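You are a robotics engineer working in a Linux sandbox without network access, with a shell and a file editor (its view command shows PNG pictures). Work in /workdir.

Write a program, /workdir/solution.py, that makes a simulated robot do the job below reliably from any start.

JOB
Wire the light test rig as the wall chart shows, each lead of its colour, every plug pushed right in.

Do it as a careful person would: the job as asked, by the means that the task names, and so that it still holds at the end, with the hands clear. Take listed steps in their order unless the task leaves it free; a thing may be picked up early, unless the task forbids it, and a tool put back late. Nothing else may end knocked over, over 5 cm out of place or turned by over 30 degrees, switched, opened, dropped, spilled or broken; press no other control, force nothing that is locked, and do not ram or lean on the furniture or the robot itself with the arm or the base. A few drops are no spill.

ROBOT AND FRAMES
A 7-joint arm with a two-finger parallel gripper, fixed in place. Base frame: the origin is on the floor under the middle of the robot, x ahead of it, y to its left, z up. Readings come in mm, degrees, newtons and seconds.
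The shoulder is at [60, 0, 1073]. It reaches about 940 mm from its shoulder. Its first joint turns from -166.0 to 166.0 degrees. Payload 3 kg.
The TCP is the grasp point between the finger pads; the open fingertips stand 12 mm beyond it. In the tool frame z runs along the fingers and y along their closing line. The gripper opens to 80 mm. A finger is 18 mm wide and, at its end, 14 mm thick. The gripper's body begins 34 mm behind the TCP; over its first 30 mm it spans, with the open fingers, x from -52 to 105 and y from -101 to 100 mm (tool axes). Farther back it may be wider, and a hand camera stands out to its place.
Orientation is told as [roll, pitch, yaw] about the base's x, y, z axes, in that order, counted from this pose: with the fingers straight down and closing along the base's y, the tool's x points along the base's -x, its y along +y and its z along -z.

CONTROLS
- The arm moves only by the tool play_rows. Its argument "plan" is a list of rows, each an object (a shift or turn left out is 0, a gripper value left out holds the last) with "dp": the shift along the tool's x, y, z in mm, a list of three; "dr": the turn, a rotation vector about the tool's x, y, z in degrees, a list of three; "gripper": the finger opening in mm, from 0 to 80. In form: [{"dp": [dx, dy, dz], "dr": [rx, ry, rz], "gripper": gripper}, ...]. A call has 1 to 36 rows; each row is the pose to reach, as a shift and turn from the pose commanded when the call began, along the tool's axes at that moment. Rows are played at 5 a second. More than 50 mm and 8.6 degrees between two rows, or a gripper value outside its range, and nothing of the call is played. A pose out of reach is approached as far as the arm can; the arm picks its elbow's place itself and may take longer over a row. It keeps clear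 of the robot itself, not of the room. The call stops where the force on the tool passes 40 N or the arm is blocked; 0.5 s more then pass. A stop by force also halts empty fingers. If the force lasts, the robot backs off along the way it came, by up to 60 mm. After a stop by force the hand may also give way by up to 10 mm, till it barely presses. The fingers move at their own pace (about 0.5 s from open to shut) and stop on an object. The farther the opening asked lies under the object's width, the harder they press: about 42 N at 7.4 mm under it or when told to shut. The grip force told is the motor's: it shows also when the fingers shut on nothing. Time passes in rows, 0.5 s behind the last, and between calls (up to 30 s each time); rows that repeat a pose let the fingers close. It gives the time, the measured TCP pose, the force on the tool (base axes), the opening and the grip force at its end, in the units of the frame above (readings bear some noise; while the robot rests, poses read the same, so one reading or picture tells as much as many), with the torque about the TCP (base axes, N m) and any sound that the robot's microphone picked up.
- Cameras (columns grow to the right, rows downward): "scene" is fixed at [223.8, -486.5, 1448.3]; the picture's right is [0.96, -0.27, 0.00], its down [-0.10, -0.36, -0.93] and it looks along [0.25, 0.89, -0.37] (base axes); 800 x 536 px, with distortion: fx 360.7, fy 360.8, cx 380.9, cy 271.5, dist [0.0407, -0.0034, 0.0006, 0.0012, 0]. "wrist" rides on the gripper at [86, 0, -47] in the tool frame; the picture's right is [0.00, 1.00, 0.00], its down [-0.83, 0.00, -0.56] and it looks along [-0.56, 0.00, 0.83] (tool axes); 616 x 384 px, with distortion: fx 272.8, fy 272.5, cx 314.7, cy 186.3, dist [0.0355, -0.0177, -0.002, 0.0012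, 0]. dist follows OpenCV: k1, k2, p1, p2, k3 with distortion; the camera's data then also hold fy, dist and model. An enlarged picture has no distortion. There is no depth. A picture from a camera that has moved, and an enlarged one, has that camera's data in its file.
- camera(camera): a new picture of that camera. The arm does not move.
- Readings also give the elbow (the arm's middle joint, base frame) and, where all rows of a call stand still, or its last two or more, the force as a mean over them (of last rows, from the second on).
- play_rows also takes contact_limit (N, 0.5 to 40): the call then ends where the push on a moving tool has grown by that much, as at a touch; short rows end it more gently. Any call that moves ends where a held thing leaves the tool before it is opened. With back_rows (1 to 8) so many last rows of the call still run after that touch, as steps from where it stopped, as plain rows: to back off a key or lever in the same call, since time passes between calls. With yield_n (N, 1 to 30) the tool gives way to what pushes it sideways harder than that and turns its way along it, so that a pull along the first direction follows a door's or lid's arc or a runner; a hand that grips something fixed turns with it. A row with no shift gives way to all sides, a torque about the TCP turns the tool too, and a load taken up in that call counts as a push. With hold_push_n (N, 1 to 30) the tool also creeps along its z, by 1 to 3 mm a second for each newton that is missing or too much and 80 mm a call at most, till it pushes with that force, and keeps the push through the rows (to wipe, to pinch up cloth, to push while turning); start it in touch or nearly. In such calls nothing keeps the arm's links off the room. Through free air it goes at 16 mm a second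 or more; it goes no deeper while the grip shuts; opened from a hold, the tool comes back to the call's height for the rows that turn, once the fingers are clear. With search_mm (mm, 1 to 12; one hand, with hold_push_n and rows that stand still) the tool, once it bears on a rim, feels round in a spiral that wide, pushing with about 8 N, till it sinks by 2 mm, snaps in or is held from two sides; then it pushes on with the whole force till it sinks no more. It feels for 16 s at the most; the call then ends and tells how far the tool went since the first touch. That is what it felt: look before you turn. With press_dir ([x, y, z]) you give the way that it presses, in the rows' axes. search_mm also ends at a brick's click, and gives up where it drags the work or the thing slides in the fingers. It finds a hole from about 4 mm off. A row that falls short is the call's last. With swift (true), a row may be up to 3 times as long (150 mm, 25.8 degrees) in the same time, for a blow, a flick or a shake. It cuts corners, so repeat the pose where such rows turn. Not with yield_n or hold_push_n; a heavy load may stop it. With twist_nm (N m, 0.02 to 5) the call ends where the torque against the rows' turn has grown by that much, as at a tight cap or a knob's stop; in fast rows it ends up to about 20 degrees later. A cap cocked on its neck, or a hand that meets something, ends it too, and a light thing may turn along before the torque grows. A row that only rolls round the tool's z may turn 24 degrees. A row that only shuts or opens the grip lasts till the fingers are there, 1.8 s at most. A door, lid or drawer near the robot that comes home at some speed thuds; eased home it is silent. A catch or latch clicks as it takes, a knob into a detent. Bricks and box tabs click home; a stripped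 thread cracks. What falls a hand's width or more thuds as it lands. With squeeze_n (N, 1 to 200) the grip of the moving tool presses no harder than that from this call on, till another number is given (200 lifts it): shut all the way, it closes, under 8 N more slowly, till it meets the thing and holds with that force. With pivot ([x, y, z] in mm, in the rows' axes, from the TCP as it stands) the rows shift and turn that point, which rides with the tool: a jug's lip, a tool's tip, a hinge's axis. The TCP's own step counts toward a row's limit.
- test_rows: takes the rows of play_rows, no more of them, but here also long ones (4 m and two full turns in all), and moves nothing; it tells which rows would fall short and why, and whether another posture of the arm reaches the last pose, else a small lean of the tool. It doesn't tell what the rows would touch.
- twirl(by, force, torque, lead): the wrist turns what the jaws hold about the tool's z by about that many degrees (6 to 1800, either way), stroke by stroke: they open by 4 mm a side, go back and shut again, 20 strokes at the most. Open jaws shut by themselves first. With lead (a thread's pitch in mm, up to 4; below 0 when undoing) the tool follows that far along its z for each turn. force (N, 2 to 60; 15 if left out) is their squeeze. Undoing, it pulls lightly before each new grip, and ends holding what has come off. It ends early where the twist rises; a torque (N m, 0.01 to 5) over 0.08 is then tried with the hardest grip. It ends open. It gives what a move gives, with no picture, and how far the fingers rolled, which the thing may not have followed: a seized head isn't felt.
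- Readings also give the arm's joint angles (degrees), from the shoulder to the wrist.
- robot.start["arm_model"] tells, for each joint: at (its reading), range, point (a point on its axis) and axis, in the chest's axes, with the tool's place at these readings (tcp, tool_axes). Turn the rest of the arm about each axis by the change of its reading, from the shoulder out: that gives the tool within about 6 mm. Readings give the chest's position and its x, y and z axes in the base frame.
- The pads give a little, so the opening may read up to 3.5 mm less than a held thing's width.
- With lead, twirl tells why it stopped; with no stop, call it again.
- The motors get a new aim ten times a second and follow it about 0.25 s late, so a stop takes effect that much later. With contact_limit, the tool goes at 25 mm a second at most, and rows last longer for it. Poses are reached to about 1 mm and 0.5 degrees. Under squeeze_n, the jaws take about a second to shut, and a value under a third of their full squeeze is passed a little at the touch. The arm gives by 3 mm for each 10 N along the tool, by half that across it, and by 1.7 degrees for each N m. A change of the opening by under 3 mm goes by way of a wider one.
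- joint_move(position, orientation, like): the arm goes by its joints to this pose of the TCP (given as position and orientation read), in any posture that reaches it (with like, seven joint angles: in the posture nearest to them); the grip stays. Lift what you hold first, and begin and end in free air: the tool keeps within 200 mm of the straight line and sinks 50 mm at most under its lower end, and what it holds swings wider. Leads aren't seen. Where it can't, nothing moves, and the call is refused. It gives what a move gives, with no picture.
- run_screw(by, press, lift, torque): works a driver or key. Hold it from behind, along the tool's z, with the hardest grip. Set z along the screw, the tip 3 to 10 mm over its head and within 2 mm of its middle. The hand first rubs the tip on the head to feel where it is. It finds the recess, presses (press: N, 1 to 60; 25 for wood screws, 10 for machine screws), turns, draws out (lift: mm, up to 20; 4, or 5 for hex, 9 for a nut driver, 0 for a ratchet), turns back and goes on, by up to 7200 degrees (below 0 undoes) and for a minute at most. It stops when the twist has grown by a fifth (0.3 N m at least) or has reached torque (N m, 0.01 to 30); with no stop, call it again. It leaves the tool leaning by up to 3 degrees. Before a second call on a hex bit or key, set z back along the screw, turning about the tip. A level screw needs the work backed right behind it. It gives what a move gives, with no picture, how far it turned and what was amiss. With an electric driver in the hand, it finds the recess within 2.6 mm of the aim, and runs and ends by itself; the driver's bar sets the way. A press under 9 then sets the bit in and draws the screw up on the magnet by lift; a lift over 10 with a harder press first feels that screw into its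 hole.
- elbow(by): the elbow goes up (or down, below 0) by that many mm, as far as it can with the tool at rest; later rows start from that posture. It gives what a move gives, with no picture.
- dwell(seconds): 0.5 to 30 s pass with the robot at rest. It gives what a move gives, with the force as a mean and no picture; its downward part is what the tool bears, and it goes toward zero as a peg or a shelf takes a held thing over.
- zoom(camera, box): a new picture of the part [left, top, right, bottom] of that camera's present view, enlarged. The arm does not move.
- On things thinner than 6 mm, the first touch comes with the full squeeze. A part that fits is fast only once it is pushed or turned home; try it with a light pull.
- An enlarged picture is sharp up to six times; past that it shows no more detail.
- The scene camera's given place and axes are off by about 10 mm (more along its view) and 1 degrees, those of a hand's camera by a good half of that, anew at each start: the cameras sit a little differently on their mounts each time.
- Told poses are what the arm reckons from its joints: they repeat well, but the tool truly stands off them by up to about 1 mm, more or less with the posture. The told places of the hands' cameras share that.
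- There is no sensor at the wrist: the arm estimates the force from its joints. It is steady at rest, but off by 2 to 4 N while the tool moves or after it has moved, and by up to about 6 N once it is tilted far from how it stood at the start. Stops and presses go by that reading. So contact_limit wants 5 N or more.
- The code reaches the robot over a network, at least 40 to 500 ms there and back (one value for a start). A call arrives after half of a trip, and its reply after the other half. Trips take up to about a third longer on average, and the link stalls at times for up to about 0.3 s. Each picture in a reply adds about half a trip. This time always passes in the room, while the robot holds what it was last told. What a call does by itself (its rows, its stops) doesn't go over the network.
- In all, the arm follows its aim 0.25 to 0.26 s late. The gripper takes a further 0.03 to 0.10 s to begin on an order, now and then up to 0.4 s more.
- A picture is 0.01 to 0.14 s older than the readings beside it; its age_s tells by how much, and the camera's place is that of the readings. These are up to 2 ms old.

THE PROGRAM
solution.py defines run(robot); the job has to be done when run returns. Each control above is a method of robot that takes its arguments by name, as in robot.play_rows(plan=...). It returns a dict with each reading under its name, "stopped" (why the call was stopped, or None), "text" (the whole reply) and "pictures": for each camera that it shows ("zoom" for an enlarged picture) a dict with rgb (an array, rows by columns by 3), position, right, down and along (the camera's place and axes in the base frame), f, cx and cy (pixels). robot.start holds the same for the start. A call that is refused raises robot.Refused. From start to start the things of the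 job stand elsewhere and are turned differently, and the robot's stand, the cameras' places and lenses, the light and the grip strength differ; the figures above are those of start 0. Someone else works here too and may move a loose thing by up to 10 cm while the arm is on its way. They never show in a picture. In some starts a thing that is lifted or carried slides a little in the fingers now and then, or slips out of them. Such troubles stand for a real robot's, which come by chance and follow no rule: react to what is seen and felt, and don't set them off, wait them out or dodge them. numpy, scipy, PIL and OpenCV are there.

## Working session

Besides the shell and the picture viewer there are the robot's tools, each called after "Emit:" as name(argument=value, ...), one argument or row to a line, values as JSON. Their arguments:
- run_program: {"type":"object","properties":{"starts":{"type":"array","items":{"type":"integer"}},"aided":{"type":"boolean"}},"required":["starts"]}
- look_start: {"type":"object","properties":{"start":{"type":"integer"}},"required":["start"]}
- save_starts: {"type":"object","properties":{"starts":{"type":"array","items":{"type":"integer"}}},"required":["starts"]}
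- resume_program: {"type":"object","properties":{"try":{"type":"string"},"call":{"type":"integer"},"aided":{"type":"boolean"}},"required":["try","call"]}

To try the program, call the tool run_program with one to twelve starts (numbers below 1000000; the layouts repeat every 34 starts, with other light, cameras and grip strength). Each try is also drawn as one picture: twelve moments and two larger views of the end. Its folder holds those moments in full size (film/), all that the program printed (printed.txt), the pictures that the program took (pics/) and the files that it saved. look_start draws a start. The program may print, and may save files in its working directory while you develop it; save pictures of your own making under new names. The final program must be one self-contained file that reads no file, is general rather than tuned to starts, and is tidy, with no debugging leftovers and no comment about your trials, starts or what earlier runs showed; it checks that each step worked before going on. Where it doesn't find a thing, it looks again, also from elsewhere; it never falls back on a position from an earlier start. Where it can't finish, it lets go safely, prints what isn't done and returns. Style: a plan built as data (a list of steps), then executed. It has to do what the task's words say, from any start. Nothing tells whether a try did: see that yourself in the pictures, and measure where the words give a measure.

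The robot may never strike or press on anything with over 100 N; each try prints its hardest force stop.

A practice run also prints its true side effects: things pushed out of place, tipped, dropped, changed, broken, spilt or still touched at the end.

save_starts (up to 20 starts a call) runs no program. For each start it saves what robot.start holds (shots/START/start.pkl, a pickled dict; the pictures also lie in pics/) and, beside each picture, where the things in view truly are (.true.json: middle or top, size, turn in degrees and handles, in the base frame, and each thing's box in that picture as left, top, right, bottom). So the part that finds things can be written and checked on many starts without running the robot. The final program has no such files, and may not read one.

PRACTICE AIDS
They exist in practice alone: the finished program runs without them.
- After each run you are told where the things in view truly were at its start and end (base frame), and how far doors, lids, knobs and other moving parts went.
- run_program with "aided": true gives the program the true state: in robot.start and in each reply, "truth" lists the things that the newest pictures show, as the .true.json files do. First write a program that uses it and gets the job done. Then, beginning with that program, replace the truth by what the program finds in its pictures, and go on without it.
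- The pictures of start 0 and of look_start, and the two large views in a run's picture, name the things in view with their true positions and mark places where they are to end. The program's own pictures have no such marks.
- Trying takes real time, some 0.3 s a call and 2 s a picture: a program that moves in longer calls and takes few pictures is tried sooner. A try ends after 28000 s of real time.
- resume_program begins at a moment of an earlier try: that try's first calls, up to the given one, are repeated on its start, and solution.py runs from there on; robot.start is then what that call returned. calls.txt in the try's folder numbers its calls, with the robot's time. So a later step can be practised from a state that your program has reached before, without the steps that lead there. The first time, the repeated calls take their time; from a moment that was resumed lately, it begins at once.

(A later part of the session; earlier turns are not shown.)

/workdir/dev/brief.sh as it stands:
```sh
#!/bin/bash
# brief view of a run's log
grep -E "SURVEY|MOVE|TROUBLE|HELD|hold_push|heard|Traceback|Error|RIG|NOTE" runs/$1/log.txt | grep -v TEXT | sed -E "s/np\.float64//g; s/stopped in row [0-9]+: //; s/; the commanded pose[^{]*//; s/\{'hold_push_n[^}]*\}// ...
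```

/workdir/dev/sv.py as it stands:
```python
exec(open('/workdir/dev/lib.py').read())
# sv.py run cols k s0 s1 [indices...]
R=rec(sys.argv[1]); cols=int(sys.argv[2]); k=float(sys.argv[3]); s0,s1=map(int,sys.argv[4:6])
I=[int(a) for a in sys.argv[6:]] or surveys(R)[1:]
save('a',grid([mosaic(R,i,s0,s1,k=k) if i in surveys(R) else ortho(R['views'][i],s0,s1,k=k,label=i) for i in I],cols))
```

Emit:
run_program(
  starts=[1,4,0,7],
  aided=true,
)

```text
start 1: the program ran to its end; ended at 841 s after 465 calls; force stops 0; side effects: none; picture: runs/009_start1/film.png
truly, at the start (base frame, mm): black test lead middle [633.0, 404.0, 743.0]; black barrel plug middle [536.0, 426.0, 747.0], turned 92.0 degrees; black barrel plug middle [538.0, 375.0, 747.0], turned 92.0 degrees; black test lead middle [719.0, 250.0, 743.0]; black barrel plug middle [648.0, 320.0, 747.0], turned 62.0 degrees; black barrel plug middle [624.0, 274.0, 747.0], turned 60.0 degrees; green test lead middle [721.0, -43.0, 743.0]; green barrel plug middle [620.0, -35.0, 747.0], turned 85.0 degrees; green barrel plug middle [616.0, -87.0, 747.0], turned 85.0 degrees; blue test lead middle [689.0, -205.0, 743.0]; blue barrel plug middle [584.0, -144.0, 747.0], turned 72.0 degrees; blue barrel plug middle [569.0, -194.0, 747.0], turned 72.0 degrees; red test lead middle [724.0, 117.0, 743.0]; red barrel plug middle [618.0, 134.0, 747.0], turned 121.0 degrees; red barrel plug middle [645.0, 90.0, 747.0], turned 121.0 degrees
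truly, at the end (base frame, mm): black test lead middle [673.0, 385.0, 765.0]; black barrel plug middle [752.0, 367.0, 747.0], turned -110.0 degrees; black barrel plug middle [765.0, 420.0, 781.0], turned 91.0 degrees; black test lead middle [714.0, 339.0, 760.0]; black barrel plug middle [766.0, 336.0, 782.0], turned -90.0 degrees; black barrel plug middle [766.0, 284.0, 782.0], turned -90.0 degrees; green test lead middle [717.0, 23.0, 759.0]; green barrel plug middle [766.0, -107.0, 782.0], turned -90.0 degrees; green barrel plug middle [766.0, 168.0, 783.0], turned -90.0 degrees; blue test lead middle [683.0, -38.0, 757.0]; blue barrel plug middle [766.0, -202.0, 781.0], turned -90.0 degrees; blue barrel plug middle [766.0, 124.0, 782.0], turned -89.0 degrees; red test lead middle [757.0, 67.0, 764.0]; red barrel plug middle [766.0, 80.0, 782.0], turned -90.0 degrees; red barrel plug middle [765.0, -12.0, 783.0], turned -91.0 degrees; blue t-shirt middle [603.0, -417.0, 788.0], its own corners (two of the hem, then the upper outer ends) [[595.0, -322.0, 748.0], [622.0, -427.0, 746.0], [473.0, -336.0, 756.0], [662.0, -347.0, 745.0]], the middle of its top edge [570.0, -527.0, 748.0], 12% lying open
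truly, parts that move: door lever turns from 0 (shut) to 40 (open) degrees: -0 at the start, -0 to -0 on the way, -0 at the end
black lead from dimmer OUT to splitter IN: the hand has no room at the plug; looking again
black lead from dimmer OUT to splitter IN: the hand has no room at the plug; looking again
black lead from dimmer OUT to splitter IN: the hand has no room at the plug; looking again
black lead from dimmer OUT to splitter IN: the hand has no room at the plug; looking again
black lead from dimmer OUT to splitter IN: the hand has no room at the plug; looking again
black lead from dimmer OUT to splitter IN: the hand has no room at the plug; looking again
black lead from dimmer OUT to splitter IN: the hand has no room at the plug; looking again
black lead from dimmer OUT to splitter IN: the hand has no room at the plug; looking again
black lead from dimmer OUT to splitter IN: the hand has no room at the plug; looking again
black lead from dimmer OUT to splitter IN: the hand has no room at the plug; looking again
black lead from dimmer OUT to splitter IN: the hand has no room at the plug; looking again
black lead from dimmer OUT to splitter IN: the hand has no room at the plug; looking again
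black lead from dimmer OUT to splitter IN: the hand has no room at the plug; looking again
black lead from dimmer OUT to splitter IN: the hand has no room at the plug; looking again
black lead from dimmer OUT to splitter IN: the hand has no room at the plug; looking again
black lead from dimmer OUT to splitter IN: the hand has no room at the plug; looking again
black lead from dimmer OUT to splitter IN: the hand has no room at the plug; looking again
black lead from dimmer OUT to splitter IN: the hand has no room at the plug; looking again
black lead from dimmer OUT to splitter IN: the hand has no room at the plug; looking again
black lead from dimmer OUT to splitter IN: the hand has no room at the plug; looking again
black lead from dimmer OUT to splitter IN: the hand has no room at the plug; looking again
black lead from dimmer OUT to splitter IN: the hand has no room at the plug; looking again
black lead from dimmer OUT to splitter IN: the hand has no room at the plug; looking again
black lead from dimmer OUT to splitter IN: the hand has no room at the plug; looking again
not done: ['black lead from dimmer OUT to splitter IN']

start 4: the program ran to its end; ended at 510 s after 245 calls; force stops 0; side effects: none; picture: runs/009_start4/film.png
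truly, at the start (base frame, mm): black test lead middle [226.0, 580.0, 743.0]; black barrel plug middle [134.0, 543.0, 747.0], turned 127.0 degrees; black barrel plug middle [165.0, 501.0, 747.0], turned 127.0 degrees; black test lead middle [342.0, 533.0, 743.0]; black barrel plug middle [255.0, 486.0, 747.0], turned 134.0 degrees; black barrel plug middle [291.0, 448.0, 747.0], turned 134.0 degrees; green test lead middle [555.0, 392.0, 743.0]; green barrel plug middle [442.0, 357.0, 747.0], turned 141.0 degrees; green barrel plug middle [482.0, 325.0, 747.0], turned 141.0 degrees; blue test lead middle [674.0, 245.0, 743.0]; blue barrel plug middle [558.0, 212.0, 747.0], turned 118.0 degrees; blue barrel plug middle [582.0, 166.0, 747.0], turned 118.0 degrees; red test lead middle [416.0, 416.0, 743.0]; red barrel plug middle [333.0, 328.0, 747.0], turned 149.0 degrees; red barrel plug middle [377.0, 302.0, 747.0], turned 149.0 degrees
truly, at the end (base frame, mm): black test lead middle [251.0, 632.0, 763.0]; black barrel plug middle [339.0, 673.0, 782.0], turned -45.0 degrees; black barrel plug middle [280.0, 732.0, 783.0], turned -45.0 degrees; black test lead middle [344.0, 539.0, 762.0]; black barrel plug middle [427.0, 585.0, 782.0], turned -45.0 degrees; black barrel plug middle [376.0, 636.0, 782.0], turned -45.0 degrees; green test lead middle [524.0, 408.0, 758.0]; green barrel plug middle [653.0, 359.0, 782.0], turned -45.0 degrees; green barrel plug middle [458.0, 554.0, 782.0], turned -45.0 degrees; blue test lead middle [546.0, 350.0, 758.0]; blue barrel plug middle [720.0, 292.0, 782.0], turned -45.0 degrees; blue barrel plug middle [489.0, 523.0, 782.0], turned -45.0 degrees; red test lead middle [540.0, 422.0, 759.0]; red barrel plug middle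 [586.0, 426.0, 782.0], turned -44.0 degrees; red barrel plug middle [520.0, 491.0, 783.0], turned 135.0 degrees; blue t-shirt middle [756.0, 25.0, 788.0], its own corners (two of the hem, then the upper outer ends) [[684.0, 86.0, 748.0], [777.0, 31.0, 746.0], [608.0, -10.0, 756.0], [749.0, 116.0, 745.0]], the middle of its top edge [812.0, -76.0, 748.0], 12% lying open
truly, parts that move: door lever turns from 0 (shut) to 40 (open) degrees: -0 at the start, -0 to -0 on the way, -0 at the end
not done: []

start 0: the program ran to its end; ended at 1619 s after 709 calls; force stops 0; side effects: none; picture: runs/009_start0/film.png
truly, at the start (base frame, mm): black test lead middle [169.0, 650.0, 743.0]; black barrel plug middle [76.0, 613.0, 747.0], turned 127.0 degrees; black barrel plug middle [107.0, 572.0, 747.0], turned 127.0 degrees; black test lead middle [231.0, 480.0, 743.0]; black barrel plug middle [165.0, 406.0, 747.0], turned 154.0 degrees; black barrel plug middle [211.0, 383.0, 747.0], turned 154.0 degrees; green test lead middle [515.0, 388.0, 743.0]; green barrel plug middle [455.0, 318.0, 747.0], turned 147.0 degrees; green barrel plug middle [499.0, 290.0, 747.0], turned 147.0 degrees; blue test lead middle [621.0, 272.0, 743.0]; blue barrel plug middle [555.0, 258.0, 747.0], turned 112.0 degrees; blue barrel plug middle [575.0, 210.0, 747.0], turned 112.0 degrees; red test lead middle [360.0, 502.0, 743.0]; red barrel plug middle [259.0, 439.0, 747.0], turned 165.0 degrees; red barrel plug middle [309.0, 426.0, 747.0], turned 165.0 degrees
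truly, at the end (base frame, mm): black test lead middle [178.0, 633.0, 762.0]; black barrel plug middle [269.0, 673.0, 782.0], turned -45.0 degrees; black barrel plug middle [209.0, 732.0, 782.0], turned -45.0 degrees; black test lead middle [308.0, 535.0, 773.0]; black barrel plug middle [356.0, 585.0, 781.0], turned -45.0 degrees; black barrel plug middle [306.0, 636.0, 782.0], turned 135.0 degrees; green test lead middle [445.0, 421.0, 758.0]; green barrel plug middle [582.0, 359.0, 783.0], turned -45.0 degrees; green barrel plug middle [387.0, 554.0, 783.0], turned -45.0 degrees; blue test lead middle [528.0, 276.0, 758.0]; blue barrel plug middle [407.0, 305.0, 747.0], turned 38.0 degrees; blue barrel plug middle [649.0, 292.0, 782.0], turned -45.0 degrees; red test lead middle [410.0, 462.0, 763.0]; red barrel plug middle [450.0, 491.0, 782.0], turned -45.0 degrees; red barrel plug middle [515.0, 427.0, 782.0], turned -45.0 degrees; blue t-shirt middle [685.0, 25.0, 788.0], its own corners (two of the hem, then the upper outer ends) [[613.0, 86.0, 748.0], [706.0, 31.0, 746.0], [537.0, -10.0, 756.0], [679.0, 116.0, 745.0]], the middle of its top edge [741.0, -76.0, 748.0], 12% lying open
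truly, parts that move: door lever turns from 0 (shut) to 40 (open) degrees: -0 at the start, -0 to -0 on the way, -0 at the end
not done: ['blue lead from splitter B to blue IN']

start 7: the program ran to its end; ended at 574 s after 290 calls; force stops 0; side effects: none; picture: runs/009_start7/film.png
truly, at the start (base frame, mm): black test lead middle [223.0, 745.0, 744.0]; black barrel plug middle [137.0, 696.0, 747.0], turned 135.0 degrees; black barrel plug middle [173.0, 659.0, 747.0], turned 135.0 degrees; black test lead middle [188.0, 673.0, 743.0]; black barrel plug middle [147.0, 582.0, 747.0], turned 171.0 degrees; black barrel plug middle [199.0, 574.0, 747.0], turned 171.0 degrees; green test lead middle [548.0, 345.0, 743.0]; green barrel plug middle [427.0, 350.0, 747.0], turned 100.0 degrees; green barrel plug middle [436.0, 299.0, 747.0], turned 100.0 degrees; blue test lead middle [682.0, 340.0, 744.0]; blue barrel plug middle [619.0, 252.0, 747.0], turned 169.0 degrees; blue barrel plug middle [669.0, 242.0, 747.0], turned 169.0 degrees; red test lead middle [327.0, 552.0, 743.0]; red barrel plug middle [240.0, 468.0, 747.0], turned 146.0 degrees; red barrel plug middle [283.0, 439.0, 747.0], turned 146.0 degrees
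truly, at the end (base frame, mm): black test lead middle [378.0, 671.0, 769.0]; black barrel plug middle [340.0, 743.0, 782.0], turned 135.0 degrees; black barrel plug middle [427.0, 656.0, 782.0], turned 134.0 degrees; black test lead middle [335.0, 717.0, 764.0]; black barrel plug middle [280.0, 803.0, 782.0], turned -45.0 degrees; black barrel plug middle [376.0, 706.0, 783.0], turned -45.0 degrees; green test lead middle [486.0, 459.0, 759.0]; green barrel plug middle [653.0, 430.0, 782.0], turned -46.0 degrees; green barrel plug middle [458.0, 625.0, 782.0], turned -45.0 degrees; blue test lead middle [553.0, 427.0, 759.0]; blue barrel plug middle [489.0, 593.0, 781.0], turned -45.0 degrees; blue barrel plug middle [720.0, 363.0, 782.0], turned -45.0 degrees; red test lead middle [503.0, 437.0, 756.0]; red barrel plug middle [585.0, 497.0, 782.0], turned -45.0 degrees; red barrel plug middle [521.0, 562.0, 782.0], turned -45.0 degrees
truly, parts that move: door lever turns from 0 (shut) to 40 (open) degrees: -0 at the start, -0 to -0 on the way, -0 at the end
not done: []
```

```bash
cd /workdir; dev/brief.sh 009_start1 200 | head -50; echo; dev/brief.sh 009_start7 200 | head -60
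```

```text
SURVEY v10 k(-347,-244)@180:1.45 k(-295,-242)@-178:1.45 k(-240,-131)@152:1.42 k(-195,-156)@151:1.40 r(-54,-162)@-151:1.32 r(-10,-135)@-147:1.30 g(115,-160)@172:1.42 g(166,-164)@176:1.39 b(224,-196)@16
RIG Frame(origin=array([778.89738311,  80.07757366, 739.99296927]), heading=(0.14669389757792628)) [ 3.14 -1.74 -2.77 -0.31  0.31 -0.25]
SURVEY v13 k(-346,-243)@-178:1.46 k(-295,-241)@-177:1.44 k(-241,-131)@152:1.41 k(-195,-155)@151:1.38 r(-54,-161)@-151:1.32 r(-10,-134)@-147:1.32 g(115,-159)@172:1.43 g(166,-164)@177:1.41 b(224,-195)@1
MOVE dimmer IN PLUG cost 0.00 swing -182 ('k(-346,-243)@-178', 1, -6.0, 0, 0, 6, 0.7)
  v14 MOVE dimmer IN PLUG cost 0.00 swing -181 ('k(-348,-244)@-179', 1, -6.0, 0, 0, 6, 0.7)
   HELD v15 [((0, 90), [0.5, 5.6, -8.3])]
   #45 t80 insert play10  at -256.4,-17.9,50.3 w12.8 f[ -1. -10.   1.]  sank{'went': [7.0, 0.1, 0.4], 'heard': 'snap'}
SURVEY v18 k(-275,-243)@165:1.43 k(-240,-132)@152:1.09 k(-194,-156)@150:1.40 r(-54,-161)@-151:1.32 r(-10,-135)@-148:1.33 g(115,-159)@172:1.42 g(166,-164)@175:1.40 b(224,-195)@160:1.38 b(273,-211)@164:
MOVE supply OUT PLUG cost 0.00 swing -165 ('k(-275,-243)@165', 1, -6.0, 0, 0, 6, 0.7)
  v19 MOVE supply OUT PLUG cost 0.00 swing -165 ('k(-275,-244)@165', 1, -6.0, 0, 0, 6, 0.7)
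   HELD v20 [((180, 91), [0.8, 6.4, -7.5])]
   #66 t129 insert play10  at -340.4,-17.1,50.7 w12.8 f[-2. -9.  1.]  sank{'went': [6.0, -0.2, 1.0], 'heard': 'snap'}
SURVEY v23 k(-244,-137)@148:1.33 k(-195,-155)@150:1.39 r(-53,-161)@-150:1.31 r(-9,-134)@-147:1.33 g(115,-159)@172:1.43 g(166,-164)@176:1.38 b(224,-195)@160:1.38 b(273,-211)@164:1.38 | IN supUT:1.1,2 d
MOVE splitter IN PLUG cost 0.33 swing -148 ('k(-244,-137)@148', 1, -6.0, 0, -10, 6, 0.7)
  v24 MOVE splitter IN SHIFT cost 2.90 swing -145 ('k(-246,-140)@145', 1, -7, 0, 0, 5.0, 4.3)
   #82 t161 lay_down/carry play19  at -232.8,-197.6,49.7 w12.6 f[-1. -1. -0.]   {'heard': 'pop'}
   #89 t173 look_over_bench play9  at -19.5,-115.0,290.3 w79.8 f[-2. -0.  2.]   {'heard': 'thud'}
SURVEY v27 k(-230,-199)@56:1.22 k(-216,-178)@21:1.24 k(-193,-223)@-149:0.92 r(-51,-165)@-150:1.33 r(-9,-134)@-147:1.31 g(115,-159)@173:1.43 g(166,-164)@177:1.38 b(224,-195)@161:1.39 b(273,-211)@164:1.
MOVE dimmer OUT SHIFT cost 2.14 swing -21 ('k(-216,-178)@21', 1, 14, 0, 0, 5.0, 1.0)
  v28 MOVE dimmer OUT SHIFT cost 2.14 swing -22 ('k(-216,-177)@22', 1, 14, 0, 0, 5.0, 1.0)
SURVEY v31 k(-300,-26)@-6:1.38 k(-294,-116)@-161:0.91 k(-256,-176)@78:1.26 k(-207,-119)@29:1.35 r(-52,-165)@-151:1.32 r(-9,-134)@-147:1.32 g(115,-160)@173:1.41 g(167,-164)@177:1.43 b(224,-195)@161:1.3
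MOVE dimmer OUT PLUG cost 0.00 swing -29 ('k(-207,-119)@29', 1, -6.0, 0, 0, 6, 0.7)
  v32 MOVE dimmer OUT PLUG cost 0.00 swing -30 ('k(-207,-120)@30', 1, -6.0, 0, 0, 6, 0.7)
   HELD v33 [((0, 90), [0.6, 5.9, -7.5])]
   #120 t234 insert play10  at -204.5,-18.4,49.9 w13.0 f[-2. -8.  1.]  sank{'went': [5.4, -0.1, 0.1], 'heard': 'snap'}
SURVEY v36 k(-300,-24)@-6:1.25 k(-268,-162)@126:1.17 r(-52,-165)@-150:1.33 r(-9,-135)@-147:1.32 g(115,-160)@172:1.42 g(167,-164)@176:1.40 b(224,-195)@160:1.40 b(273,-211)@164:1.38 | IN supUT:1.1,0 dim
MOVE splitter IN SHIFT cost 8.00 swing 6 None
SURVEY v39 k(-299,-26)@-6:1.37 k(-293,-116)@-161:0.92 k(-267,-162)@126:1.17 r(-52,-165)@-151:1.32 r(-10,-135)@-148:1.33 g(115,-159)@173:1.43 g(166,-164)@176:1.42 b(224,-195)@160:1.37 b(273,-211)@165:1
MOVE splitter IN SHIFT cost 8.00 swing 6 None
SURVEY v42 k(-304,-87)@22:0.96 k(-299,-26)@-7:1.32 k(-288,-133)@-165:0.91 k(-268,-163)@126:1.16 r(-52,-165)@-151:1.31 r(-9,-135)@-147:1.32 g(115,-159)@173:1.42 g(166,-164)@177:1.42 b(224,-195)@161:1.3
MOVE splitter IN SHIFT cost 8.00 swing 7 None
SURVEY v45 k(-299,-26)@-7:1.36 k(-268,-162)@126:1.24 r(-52,-165)@-151:1.33 r(-10,-134)@-148:1.31 g(114,-159)@172:1.44 g(167,-164)@179:1.45 b(223,-195)@159:1.37 b(273,-211)@164:1.37 | IN supUT:1.1,0 di
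MOVE splitter IN SHIFT cost 8.00 swing 7 None
SURVEY v48 k(-299,-25)@-7:1.31 k(-294,-115)@-161:0.89 k(-268,-163)@126:1.20 r(-52,-165)@-151:1.30 r(-9,-134)@-147:1.32 g(115,-159)@172:1.41 g(166,-163)@176:1.39 b(224,-195)@161:1.37 b(273,-211)@164:1.
MOVE splitter IN SHIFT cost 8.00 swing 7 None
SURVEY v51 k(-304,-87)@22:0.98 k(-300,-25)@-7:1.33 k(-288,-133)@-165:0.88 k(-269,-162)@124:1.17 r(-51,-165)@-150:1.32 r(-9,-135)@-146:1.32 g(115,-159)@173:1.38 g(166,-164)@177:1.38 b(224,-195)@160:1.3
MOVE splitter IN SHIFT cost 8.00 swing 7 None
SURVEY v54 k(-299,-26)@-8:1.28 k(-293,-116)@-160:0.91 k(-268,-162)@126:1.19 r(-52,-165)@-151:1.33 r(-9,-134)@-147:1.32 g(115,-159)@172:1.43 g(166,-164)@177:1.42 b(224,-195)@160:1.39 b(273,-211)@164:1.
MOVE splitter C PLUG cost 0.00 swing -209 ('r(-52,-165)@-151', 1, -6.0, 0, 0, 6, 0.7)
  v55 MOVE splitter C PLUG cost 0.00 swing -210 ('r(-52,-166)@-150', 1, -6.0, 0, 0, 6, 0.7)
   HELD v56 [((0, 89), [1.2, 4.8, -7.6])]
   #177 t326 insert play10  at -0.3,-17.1,49.8 w12.8 f[-3. -8.  1.]  sank{'went': [5.9, 0.0, 0.0], 'heard': 'snap'}
SURVEY v59 k(-299,-25)@-7:1.33 k(-294,-114)@-162:0.91 k(-268,-162)@126:1.21 r(-10,-135)@-148:1.31 r(7,-33)@-166:1.00 g(115,-160)@172:1.43 g(166,-164)@177:1.40 b(224,-196)@161:1.37 b(273,-211)@164:1.40
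MOVE red IN SHIFT cost 1.67 swing 148 ('r(-10,-135)@-148', -1, 0, 0, 0, 5.0, 1.0)
  v60 MOVE red IN SHIFT cost 1.67 swing 147 ('r(-10,-135)@-147', -1, 0, 0, 0, 5.0, 1.0)
SURVEY v63 k(-300,-25)@-7:1.30 k(-268,-162)@126:1.16 r(6,-34)@-167:0.98 r(54,-148)@-99:1.33 g(115,-159)@172:1.42 g(166,-164)@176:1.38 b(224,-195)@160:1.38 b(273,-211)@164:1.39 | IN supUT:1.1,-0 dimUT:
MOVE red IN PLUG cost 0.00 swing 99 ('r(54,-148)@-99', 1, -6.0, 0, 0, 6, 0.7)
  v64 MOVE red IN PLUG cost 0.00 swing 99 ('r(53,-149)@-99', 1, -6.0, 0, 0, 6, 0.7)
   HELD v65 [((0, 92), [0.8, 5.1, -8.0])]
   #214 t404 insert play10  at 90.1,-18.4,52.2 w12.8 f[-1. -8.  1.]  sank{'went': [5.6, 0.8, 2.9], 'heard': 'snap'}

SURVEY v10 k(-366,-192)@179:1.46 k(-362,-149)@-7:0.92 k(-314,-192)@-179:1.21 k(-277,-265)@-144:1.39 k(-236,-234)@-144:1.37 r(-132,-281)@-172:1.42 r(-81,-271)@-169:1.41 g(83,-233)@143:1.46 g(126,-262)@
RIG Frame(origin=array([530.49555578, 572.9863955 , 741.59135497]), heading=(45.04256390254677)) [-1.65 -1.47 13.89  0.59  0.41  0.39]
SURVEY v13 k(-366,-190)@179:1.45 k(-362,-134)@-4:0.95 k(-314,-191)@-179:1.24 k(-277,-264)@-145:1.38 k(-236,-233)@-144:1.38 r(-132,-280)@-172:1.42 r(-81,-270)@-169:1.40 g(84,-232)@143:1.44 g(126,-261)@
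MOVE supply OUT SHIFT cost 2.14 swing -179 ('k(-366,-190)@179', 1, 14, 0, 0, 5.0, 1.0)
  v14 MOVE supply OUT SHIFT cost 2.63 swing -180 ('k(-366,-191)@180', 1, 14, 0, 0, 5.0, 4.3)
SURVEY v17 k(-357,-254)@64:1.31 k(-306,-205)@65:1.17 k(-278,-263)@-142:1.23 k(-269,-219)@44:0.90 r(-132,-280)@-173:1.40 r(-81,-270)@-169:1.40 g(84,-231)@143:1.45 g(127,-260)@149:1.45 b(289,-164)@-147:
MOVE dimmer IN PLUG cost 0.00 swing -64 ('k(-357,-254)@64', 1, -6.0, 0, 0, 6, 0.7)
  v18 MOVE dimmer IN PLUG cost 0.00 swing -65 ('k(-358,-255)@65', 1, -6.0, 0, 0, 6, 0.7)
   HELD v19 [((180, 90), [0.3, 3.9, -9.5])]
   #60 t111 insert play10  at -256.4,-18.6,50.0 w13.0 f[  0. -11.   2.]  sank{'went': [3.6, 3.6, 0.4], 'heard': 'snap'}
SURVEY v22 k(-321,-180)@126:1.25 k(-278,-263)@-140:1.33 k(-246,-250)@-147:1.31 r(-132,-280)@-172:1.40 r(-81,-270)@-168:1.40 g(83,-232)@143:1.45 g(126,-261)@147:1.45 b(289,-164)@-147:1.35 b(332,-136)@-
MOVE supply OUT PLUG cost 1.37 swing -213 ('k(-246,-250)@-147', 1, -6.0, 0, 0, 3.5, 0.7)
  v23 MOVE supply OUT SHIFT cost 2.64 swing -213 ('k(-246,-252)@-147', 1, 14, 0, 15, 5.0, 1.0)
SURVEY v26 k(-281,-268)@175:1.42 k(-266,-161)@155:1.12 k(-226,-202)@98:1.28 r(-132,-280)@-172:1.40 r(-81,-270)@-168:1.40 g(83,-232)@142:1.46 g(126,-262)@147:1.44 b(289,-164)@-147:1.36 b(332,-135)@-143
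MOVE supply OUT PLUG cost 0.00 swing -175 ('k(-281,-268)@175', 1, -6.0, 0, 0, 6, 0.7)
  v27 MOVE supply OUT PLUG cost 0.00 swing -174 ('k(-281,-269)@174', 1, -6.0, 0, 0, 6, 0.7)
   HELD v28 [((0, 90), [0.6, 5.3, -9.0])]
   #100 t195 insert play10  at -340.7,-19.3,49.6 w12.6 f[-0. -9.  2.]  sank{'went': [3.8, 4.1, 0.3], 'heard': 'snap'}
SURVEY v31 k(-269,-160)@156:1.37 k(-229,-204)@103:1.28 r(-132,-280)@-172:1.41 r(-81,-270)@-167:1.38 g(83,-231)@142:1.47 g(125,-261)@146:1.45 b(288,-164)@-148:1.37 b(332,-135)@-143:1.37 | IN supUT:1.1,
MOVE splitter IN PLUG cost 0.00 swing -156 ('k(-269,-160)@156', 1, -6.0, 0, 0, 6, 0.7)
  v32 MOVE splitter IN PLUG cost 0.00 swing -156 ('k(-269,-160)@156', 1, -6.0, 0, 0, 6, 0.7)
   HELD v33 [((180, 90), [1.4, 4.3, -9.6])]
   #120 t238 insert play10  at -132.8,-18.6,50.3 w12.6 f[ -2. -10.   2.]  sank{'went': [3.9, 4.0, 0.6], 'heard': 'snap'}
SURVEY v36 k(-228,-204)@103:1.29 r(-132,-280)@-172:1.40 k(-113,-33)@-163:0.94 r(-81,-270)@-168:1.39 g(83,-232)@143:1.45 g(125,-261)@146:1.46 b(288,-164)@-148:1.34 b(332,-136)@-144:1.36 | IN supUT:1.1,
MOVE dimmer OUT PLUG cost 0.00 swing -103 ('k(-228,-204)@103', 1, -6.0, 0, 0, 6, 0.7)
  v37 MOVE dimmer OUT PLUG cost 0.00 swing -102 ('k(-229,-205)@102', 1, -6.0, 0, 0, 6, 0.7)
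   HELD v38 [((0, 90), [1.1, 3.7, -8.0])]
   #140 t276 insert play10  at -204.4,-19.0,49.7 w12.6 f[-1. -9.  2.]  sank{'went': [4.5, 4.7, 0.2], 'heard': 'snap'}
SURVEY v41 k(-180,-23)@-130:0.89 r(-132,-280)@-172:1.42 k(-113,-34)@-164:0.94 r(-81,-270)@-168:1.38 g(83,-232)@143:1.45 g(125,-261)@146:1.44 b(288,-164)@-147:1.36 b(332,-136)@-144:1.37 | IN supUT:1.1,
MOVE red IN PLUG cost 0.00 swing -188 ('r(-132,-280)@-172', 1, -6.0, 0, 0, 6, 0.7)
  v42 MOVE red IN PLUG cost 0.00 swing -190 ('r(-132,-280)@-170', 1, -6.0, 0, 0, 6, 0.7)
   HELD v43 [((0, 89), [1.6, 4.1, -9.0])]
   #162 t321 insert play10  at 91.5,-18.7,50.4 w13.0 f[-2. -9.  2.]  sank{'went': [4.6, 4.8, 0.4], 'heard': 'snap'}
SURVEY v46 k(-178,-23)@-129:0.92 k(-113,-34)@-165:0.94 r(-74,-264)@129:1.39 g(86,-236)@122:1.46 g(125,-261)@147:1.46 b(289,-164)@-147:1.35 b(332,-135)@-144:1.37 | IN supUT:1.1,0 dimIN:1.0,1 dimUT:0.9,
MOVE splitter C PLUG cost 0.00 swing -129 ('r(-74,-264)@129', 1, -6.0, 0, 0, 6, 0.7)
  v47 MOVE splitter C PLUG cost 0.00 swing -128 ('r(-74,-265)@128', 1, -6.0, 0, 0, 6, 0.7)
   HELD v48 [((1, 90), [1.4, 4.8, -8.9])]
   #182 t365 insert play10  at -0.4,-19.1,50.4 w12.6 f[-3. -9.  1.]  sank{'went': [3.9, 3.9, 0.4], 'heard': 'snap'}
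SURVEY v51 k(-174,-30)@-141:0.87 k(-173,-10)@-94:0.89 k(-113,-33)@-165:0.95 g(95,-243)@125:1.44 g(126,-261)@147:1.44 b(289,-164)@-147:1.37 b(332,-135)@-143:1.37 | IN supUT:1.1,1 dimIN:0.9,2 dimUT:0.9,
MOVE green IN SHIFT cost 1.91 swing -125 ('g(95,-243)@125', 1, 7, 0, 0, 5.0, 1.0)
  v52 MOVE green IN SHIFT cost 1.91 swing -125 ('g(96,-243)@125', 1, 7, 0, 0, 5.0, 1.0)
SURVEY v55 k(-179,-23)@-130:0.88 k(-113,-34)@-164:0.95 g(56,-228)@110:1.45 g(127,-264)@123:1.45 b(288,-164)@-147:1.36 b(332,-135)@-143:1.38 | IN supUT:1.1,1 dimIN:0.9,1 dimUT:0.9,-1 splIN:1.0,1 spl C:
MOVE green IN PLUG cost 0.00 swing -110 ('g(56,-228)@110', 1, -6.0, 0, 0, 6, 0.7)
  v56 MOVE green IN PLUG cost 0.00 swing -109 ('g(58,-228)@109', 1, -6.0, 0, 0, 6, 0.7)
   HELD v57 [((0, 90), [1.0, 5.5, -8.8])]
   #220 t437 insert play10  at 186.3,-20.1,49.8 w13.0 f[-2. -9.  3.]  sank{'went': [4.4, 5.0, 0.5], 'heard': 'snap'}
SURVEY v60 k(-173,-10)@-94:0.86 k(-113,-33)@-164:0.94 g(130,-262)@135:1.43 b(315,-174)@-153:1.40 b(340,-141)@-150:1.37 | IN supUT:1.1,1 dimIN:0.9,1 dimUT:0.9,-1 splIN:1.0,0 spl C:1.0,2 redIN:1.0,2 gre
MOVE splitter A PLUG cost 0.00 swing -135 ('g(130,-262)@135', 1, -6.0, 0, 0, 6, 0.7)
  v61 MOVE splitter A PLUG cost 0.00 swing -136 ('g(130,-262)@136', 1, -6.0, 0, 0, 6, 0.7)
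   HELD v62 [((1, 91), [1.4, 4.6, -9.2])]
   #240 t481 insert play10  at -88.8,-19.1,49.4 w13.0 f[-2. -9.  1.]  sank{'went': [3.5, 3.5, 0.6], 'heard': 'snap'}
SURVEY v65 k(-173,-30)@-137:0.87 k(-113,-34)@-163:0.93 b(276,-208)@-169:1.37 b(340,-141)@-150:1.38 | IN supUT:1.1,0 dimIN:0.9,0 dimUT:0.9,-2 splIN:1.0,1 spl C:1.0,2 redIN:1.0,2 spl A:1.1,1 greIN:1.0,2
MOVE splitter B PLUG cost 0.67 swing -191 ('b(276,-208)@-169', 1, -6.0, 0, -20, 6, 0.7)
  v66 MOVE splitter B PLUG cost 0.93 swing -190 ('b(277,-209)@-170', 1, -6.0, -8, -20, 6, 0.7)
   HELD v67 [((0, 95), [1.0, 3.5, -7.9])]
   #262 t526 insert play10  at -44.5,-18.0,48.1 w13.0 f[ -1. -10.  -0.]  sank{'went': [4.4, 4.9, 0.4], 'heard': 'snap'}
SURVEY v70 k(-169,-27)@-122:0.89 b(336,-154)@-66:1.36 | IN supUT:1.1,0 dimIN:0.9,0 dimUT:0.8,-2 splIN:1.0,1 spl C:1.0,2 redIN:1.1,2 spl A:1.1,2 greIN:1.0,2 spl B:1.0,1
MOVE blue IN PLUG cost 0.33 swing 66 ('b(336,-154)@-66', 1, -6.0, 0, -10, 6, 0.7)
  v71 MOVE blue IN PLUG cost 0.33 swing 65 ('b(335,-155)@-65', 1, -6.0, 0, -10, 6, 0.7)
   HELD v72 [((0, 90), [0.9, 5.2, -10.9])]
```

```bash
cd /workdir && python dev/sv.py 009_start7 3 1.3 -430 0 && cp tmp/a.png tmp/b.png; python dev/sv.py 009_start1 3 1.3 -430 0 $(grep SURVEY runs/009_start1/log.txt | head -7 | tail -6 | sed -E 's/SURVEY v([0-9]+).*/\1/')
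```

```text
(no output)
```

View /workdir/tmp/a.png

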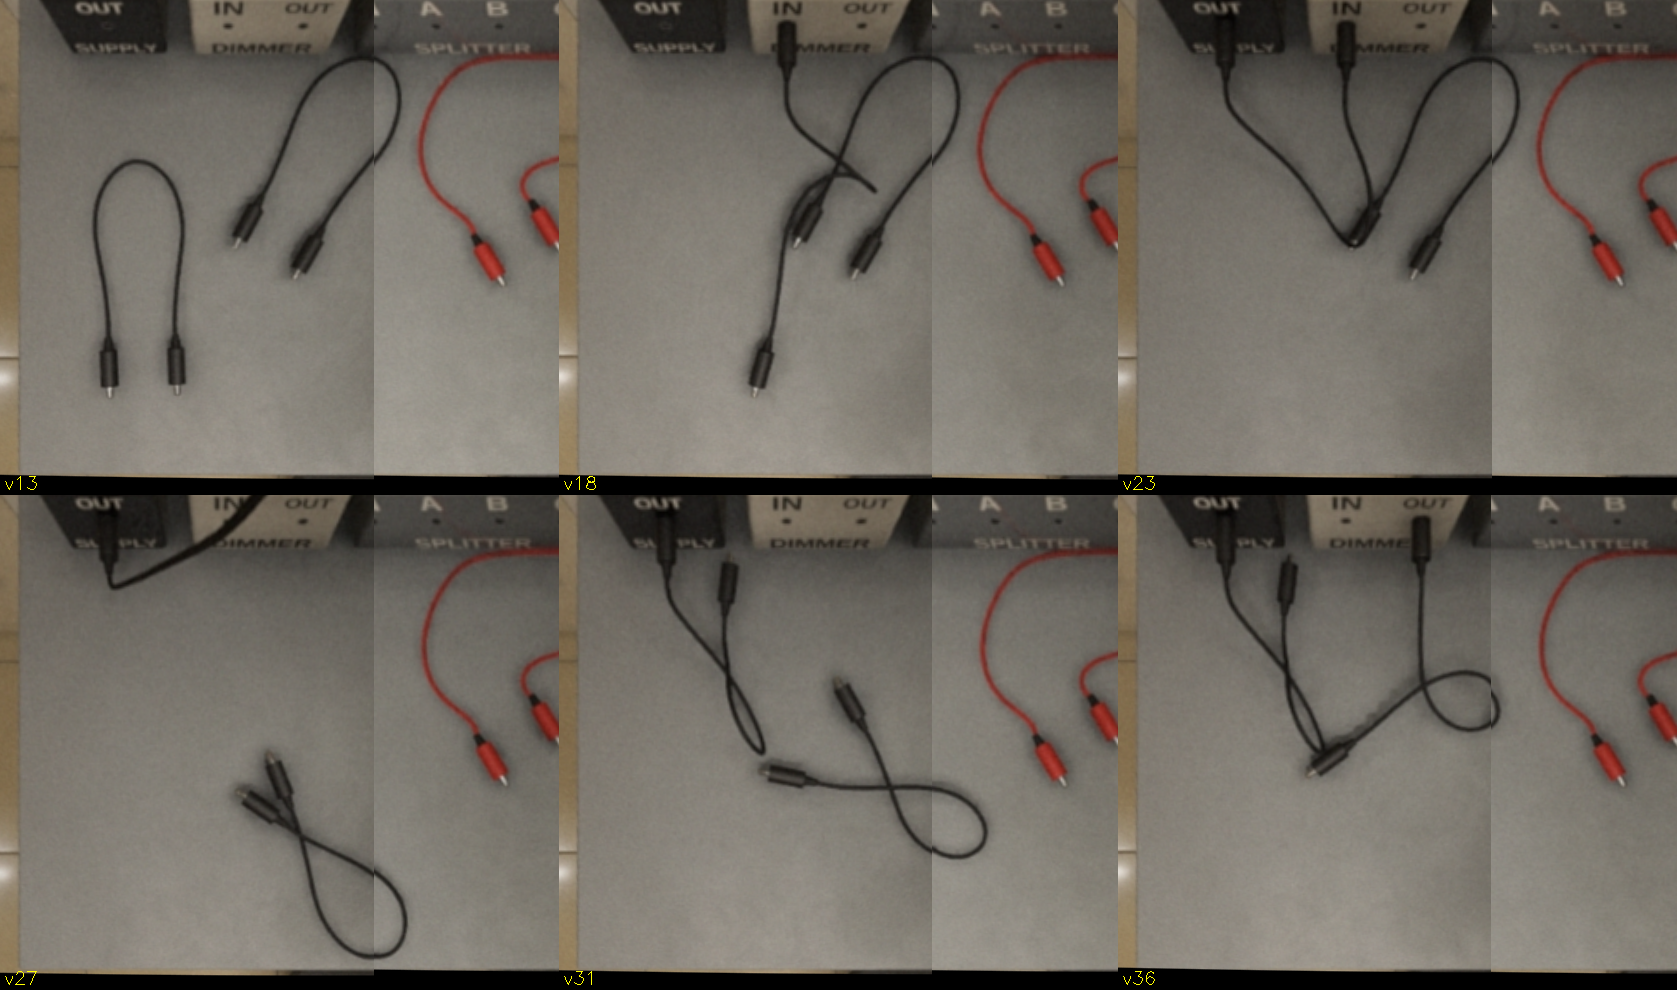

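```bash
cd /workdir && python dev/sv.py 009_start7 4 1.2 -430 -60 13 17 22 26 31 36 41 70 && cp tmp/a.png tmp/b.png
```

```text
(no output)
```

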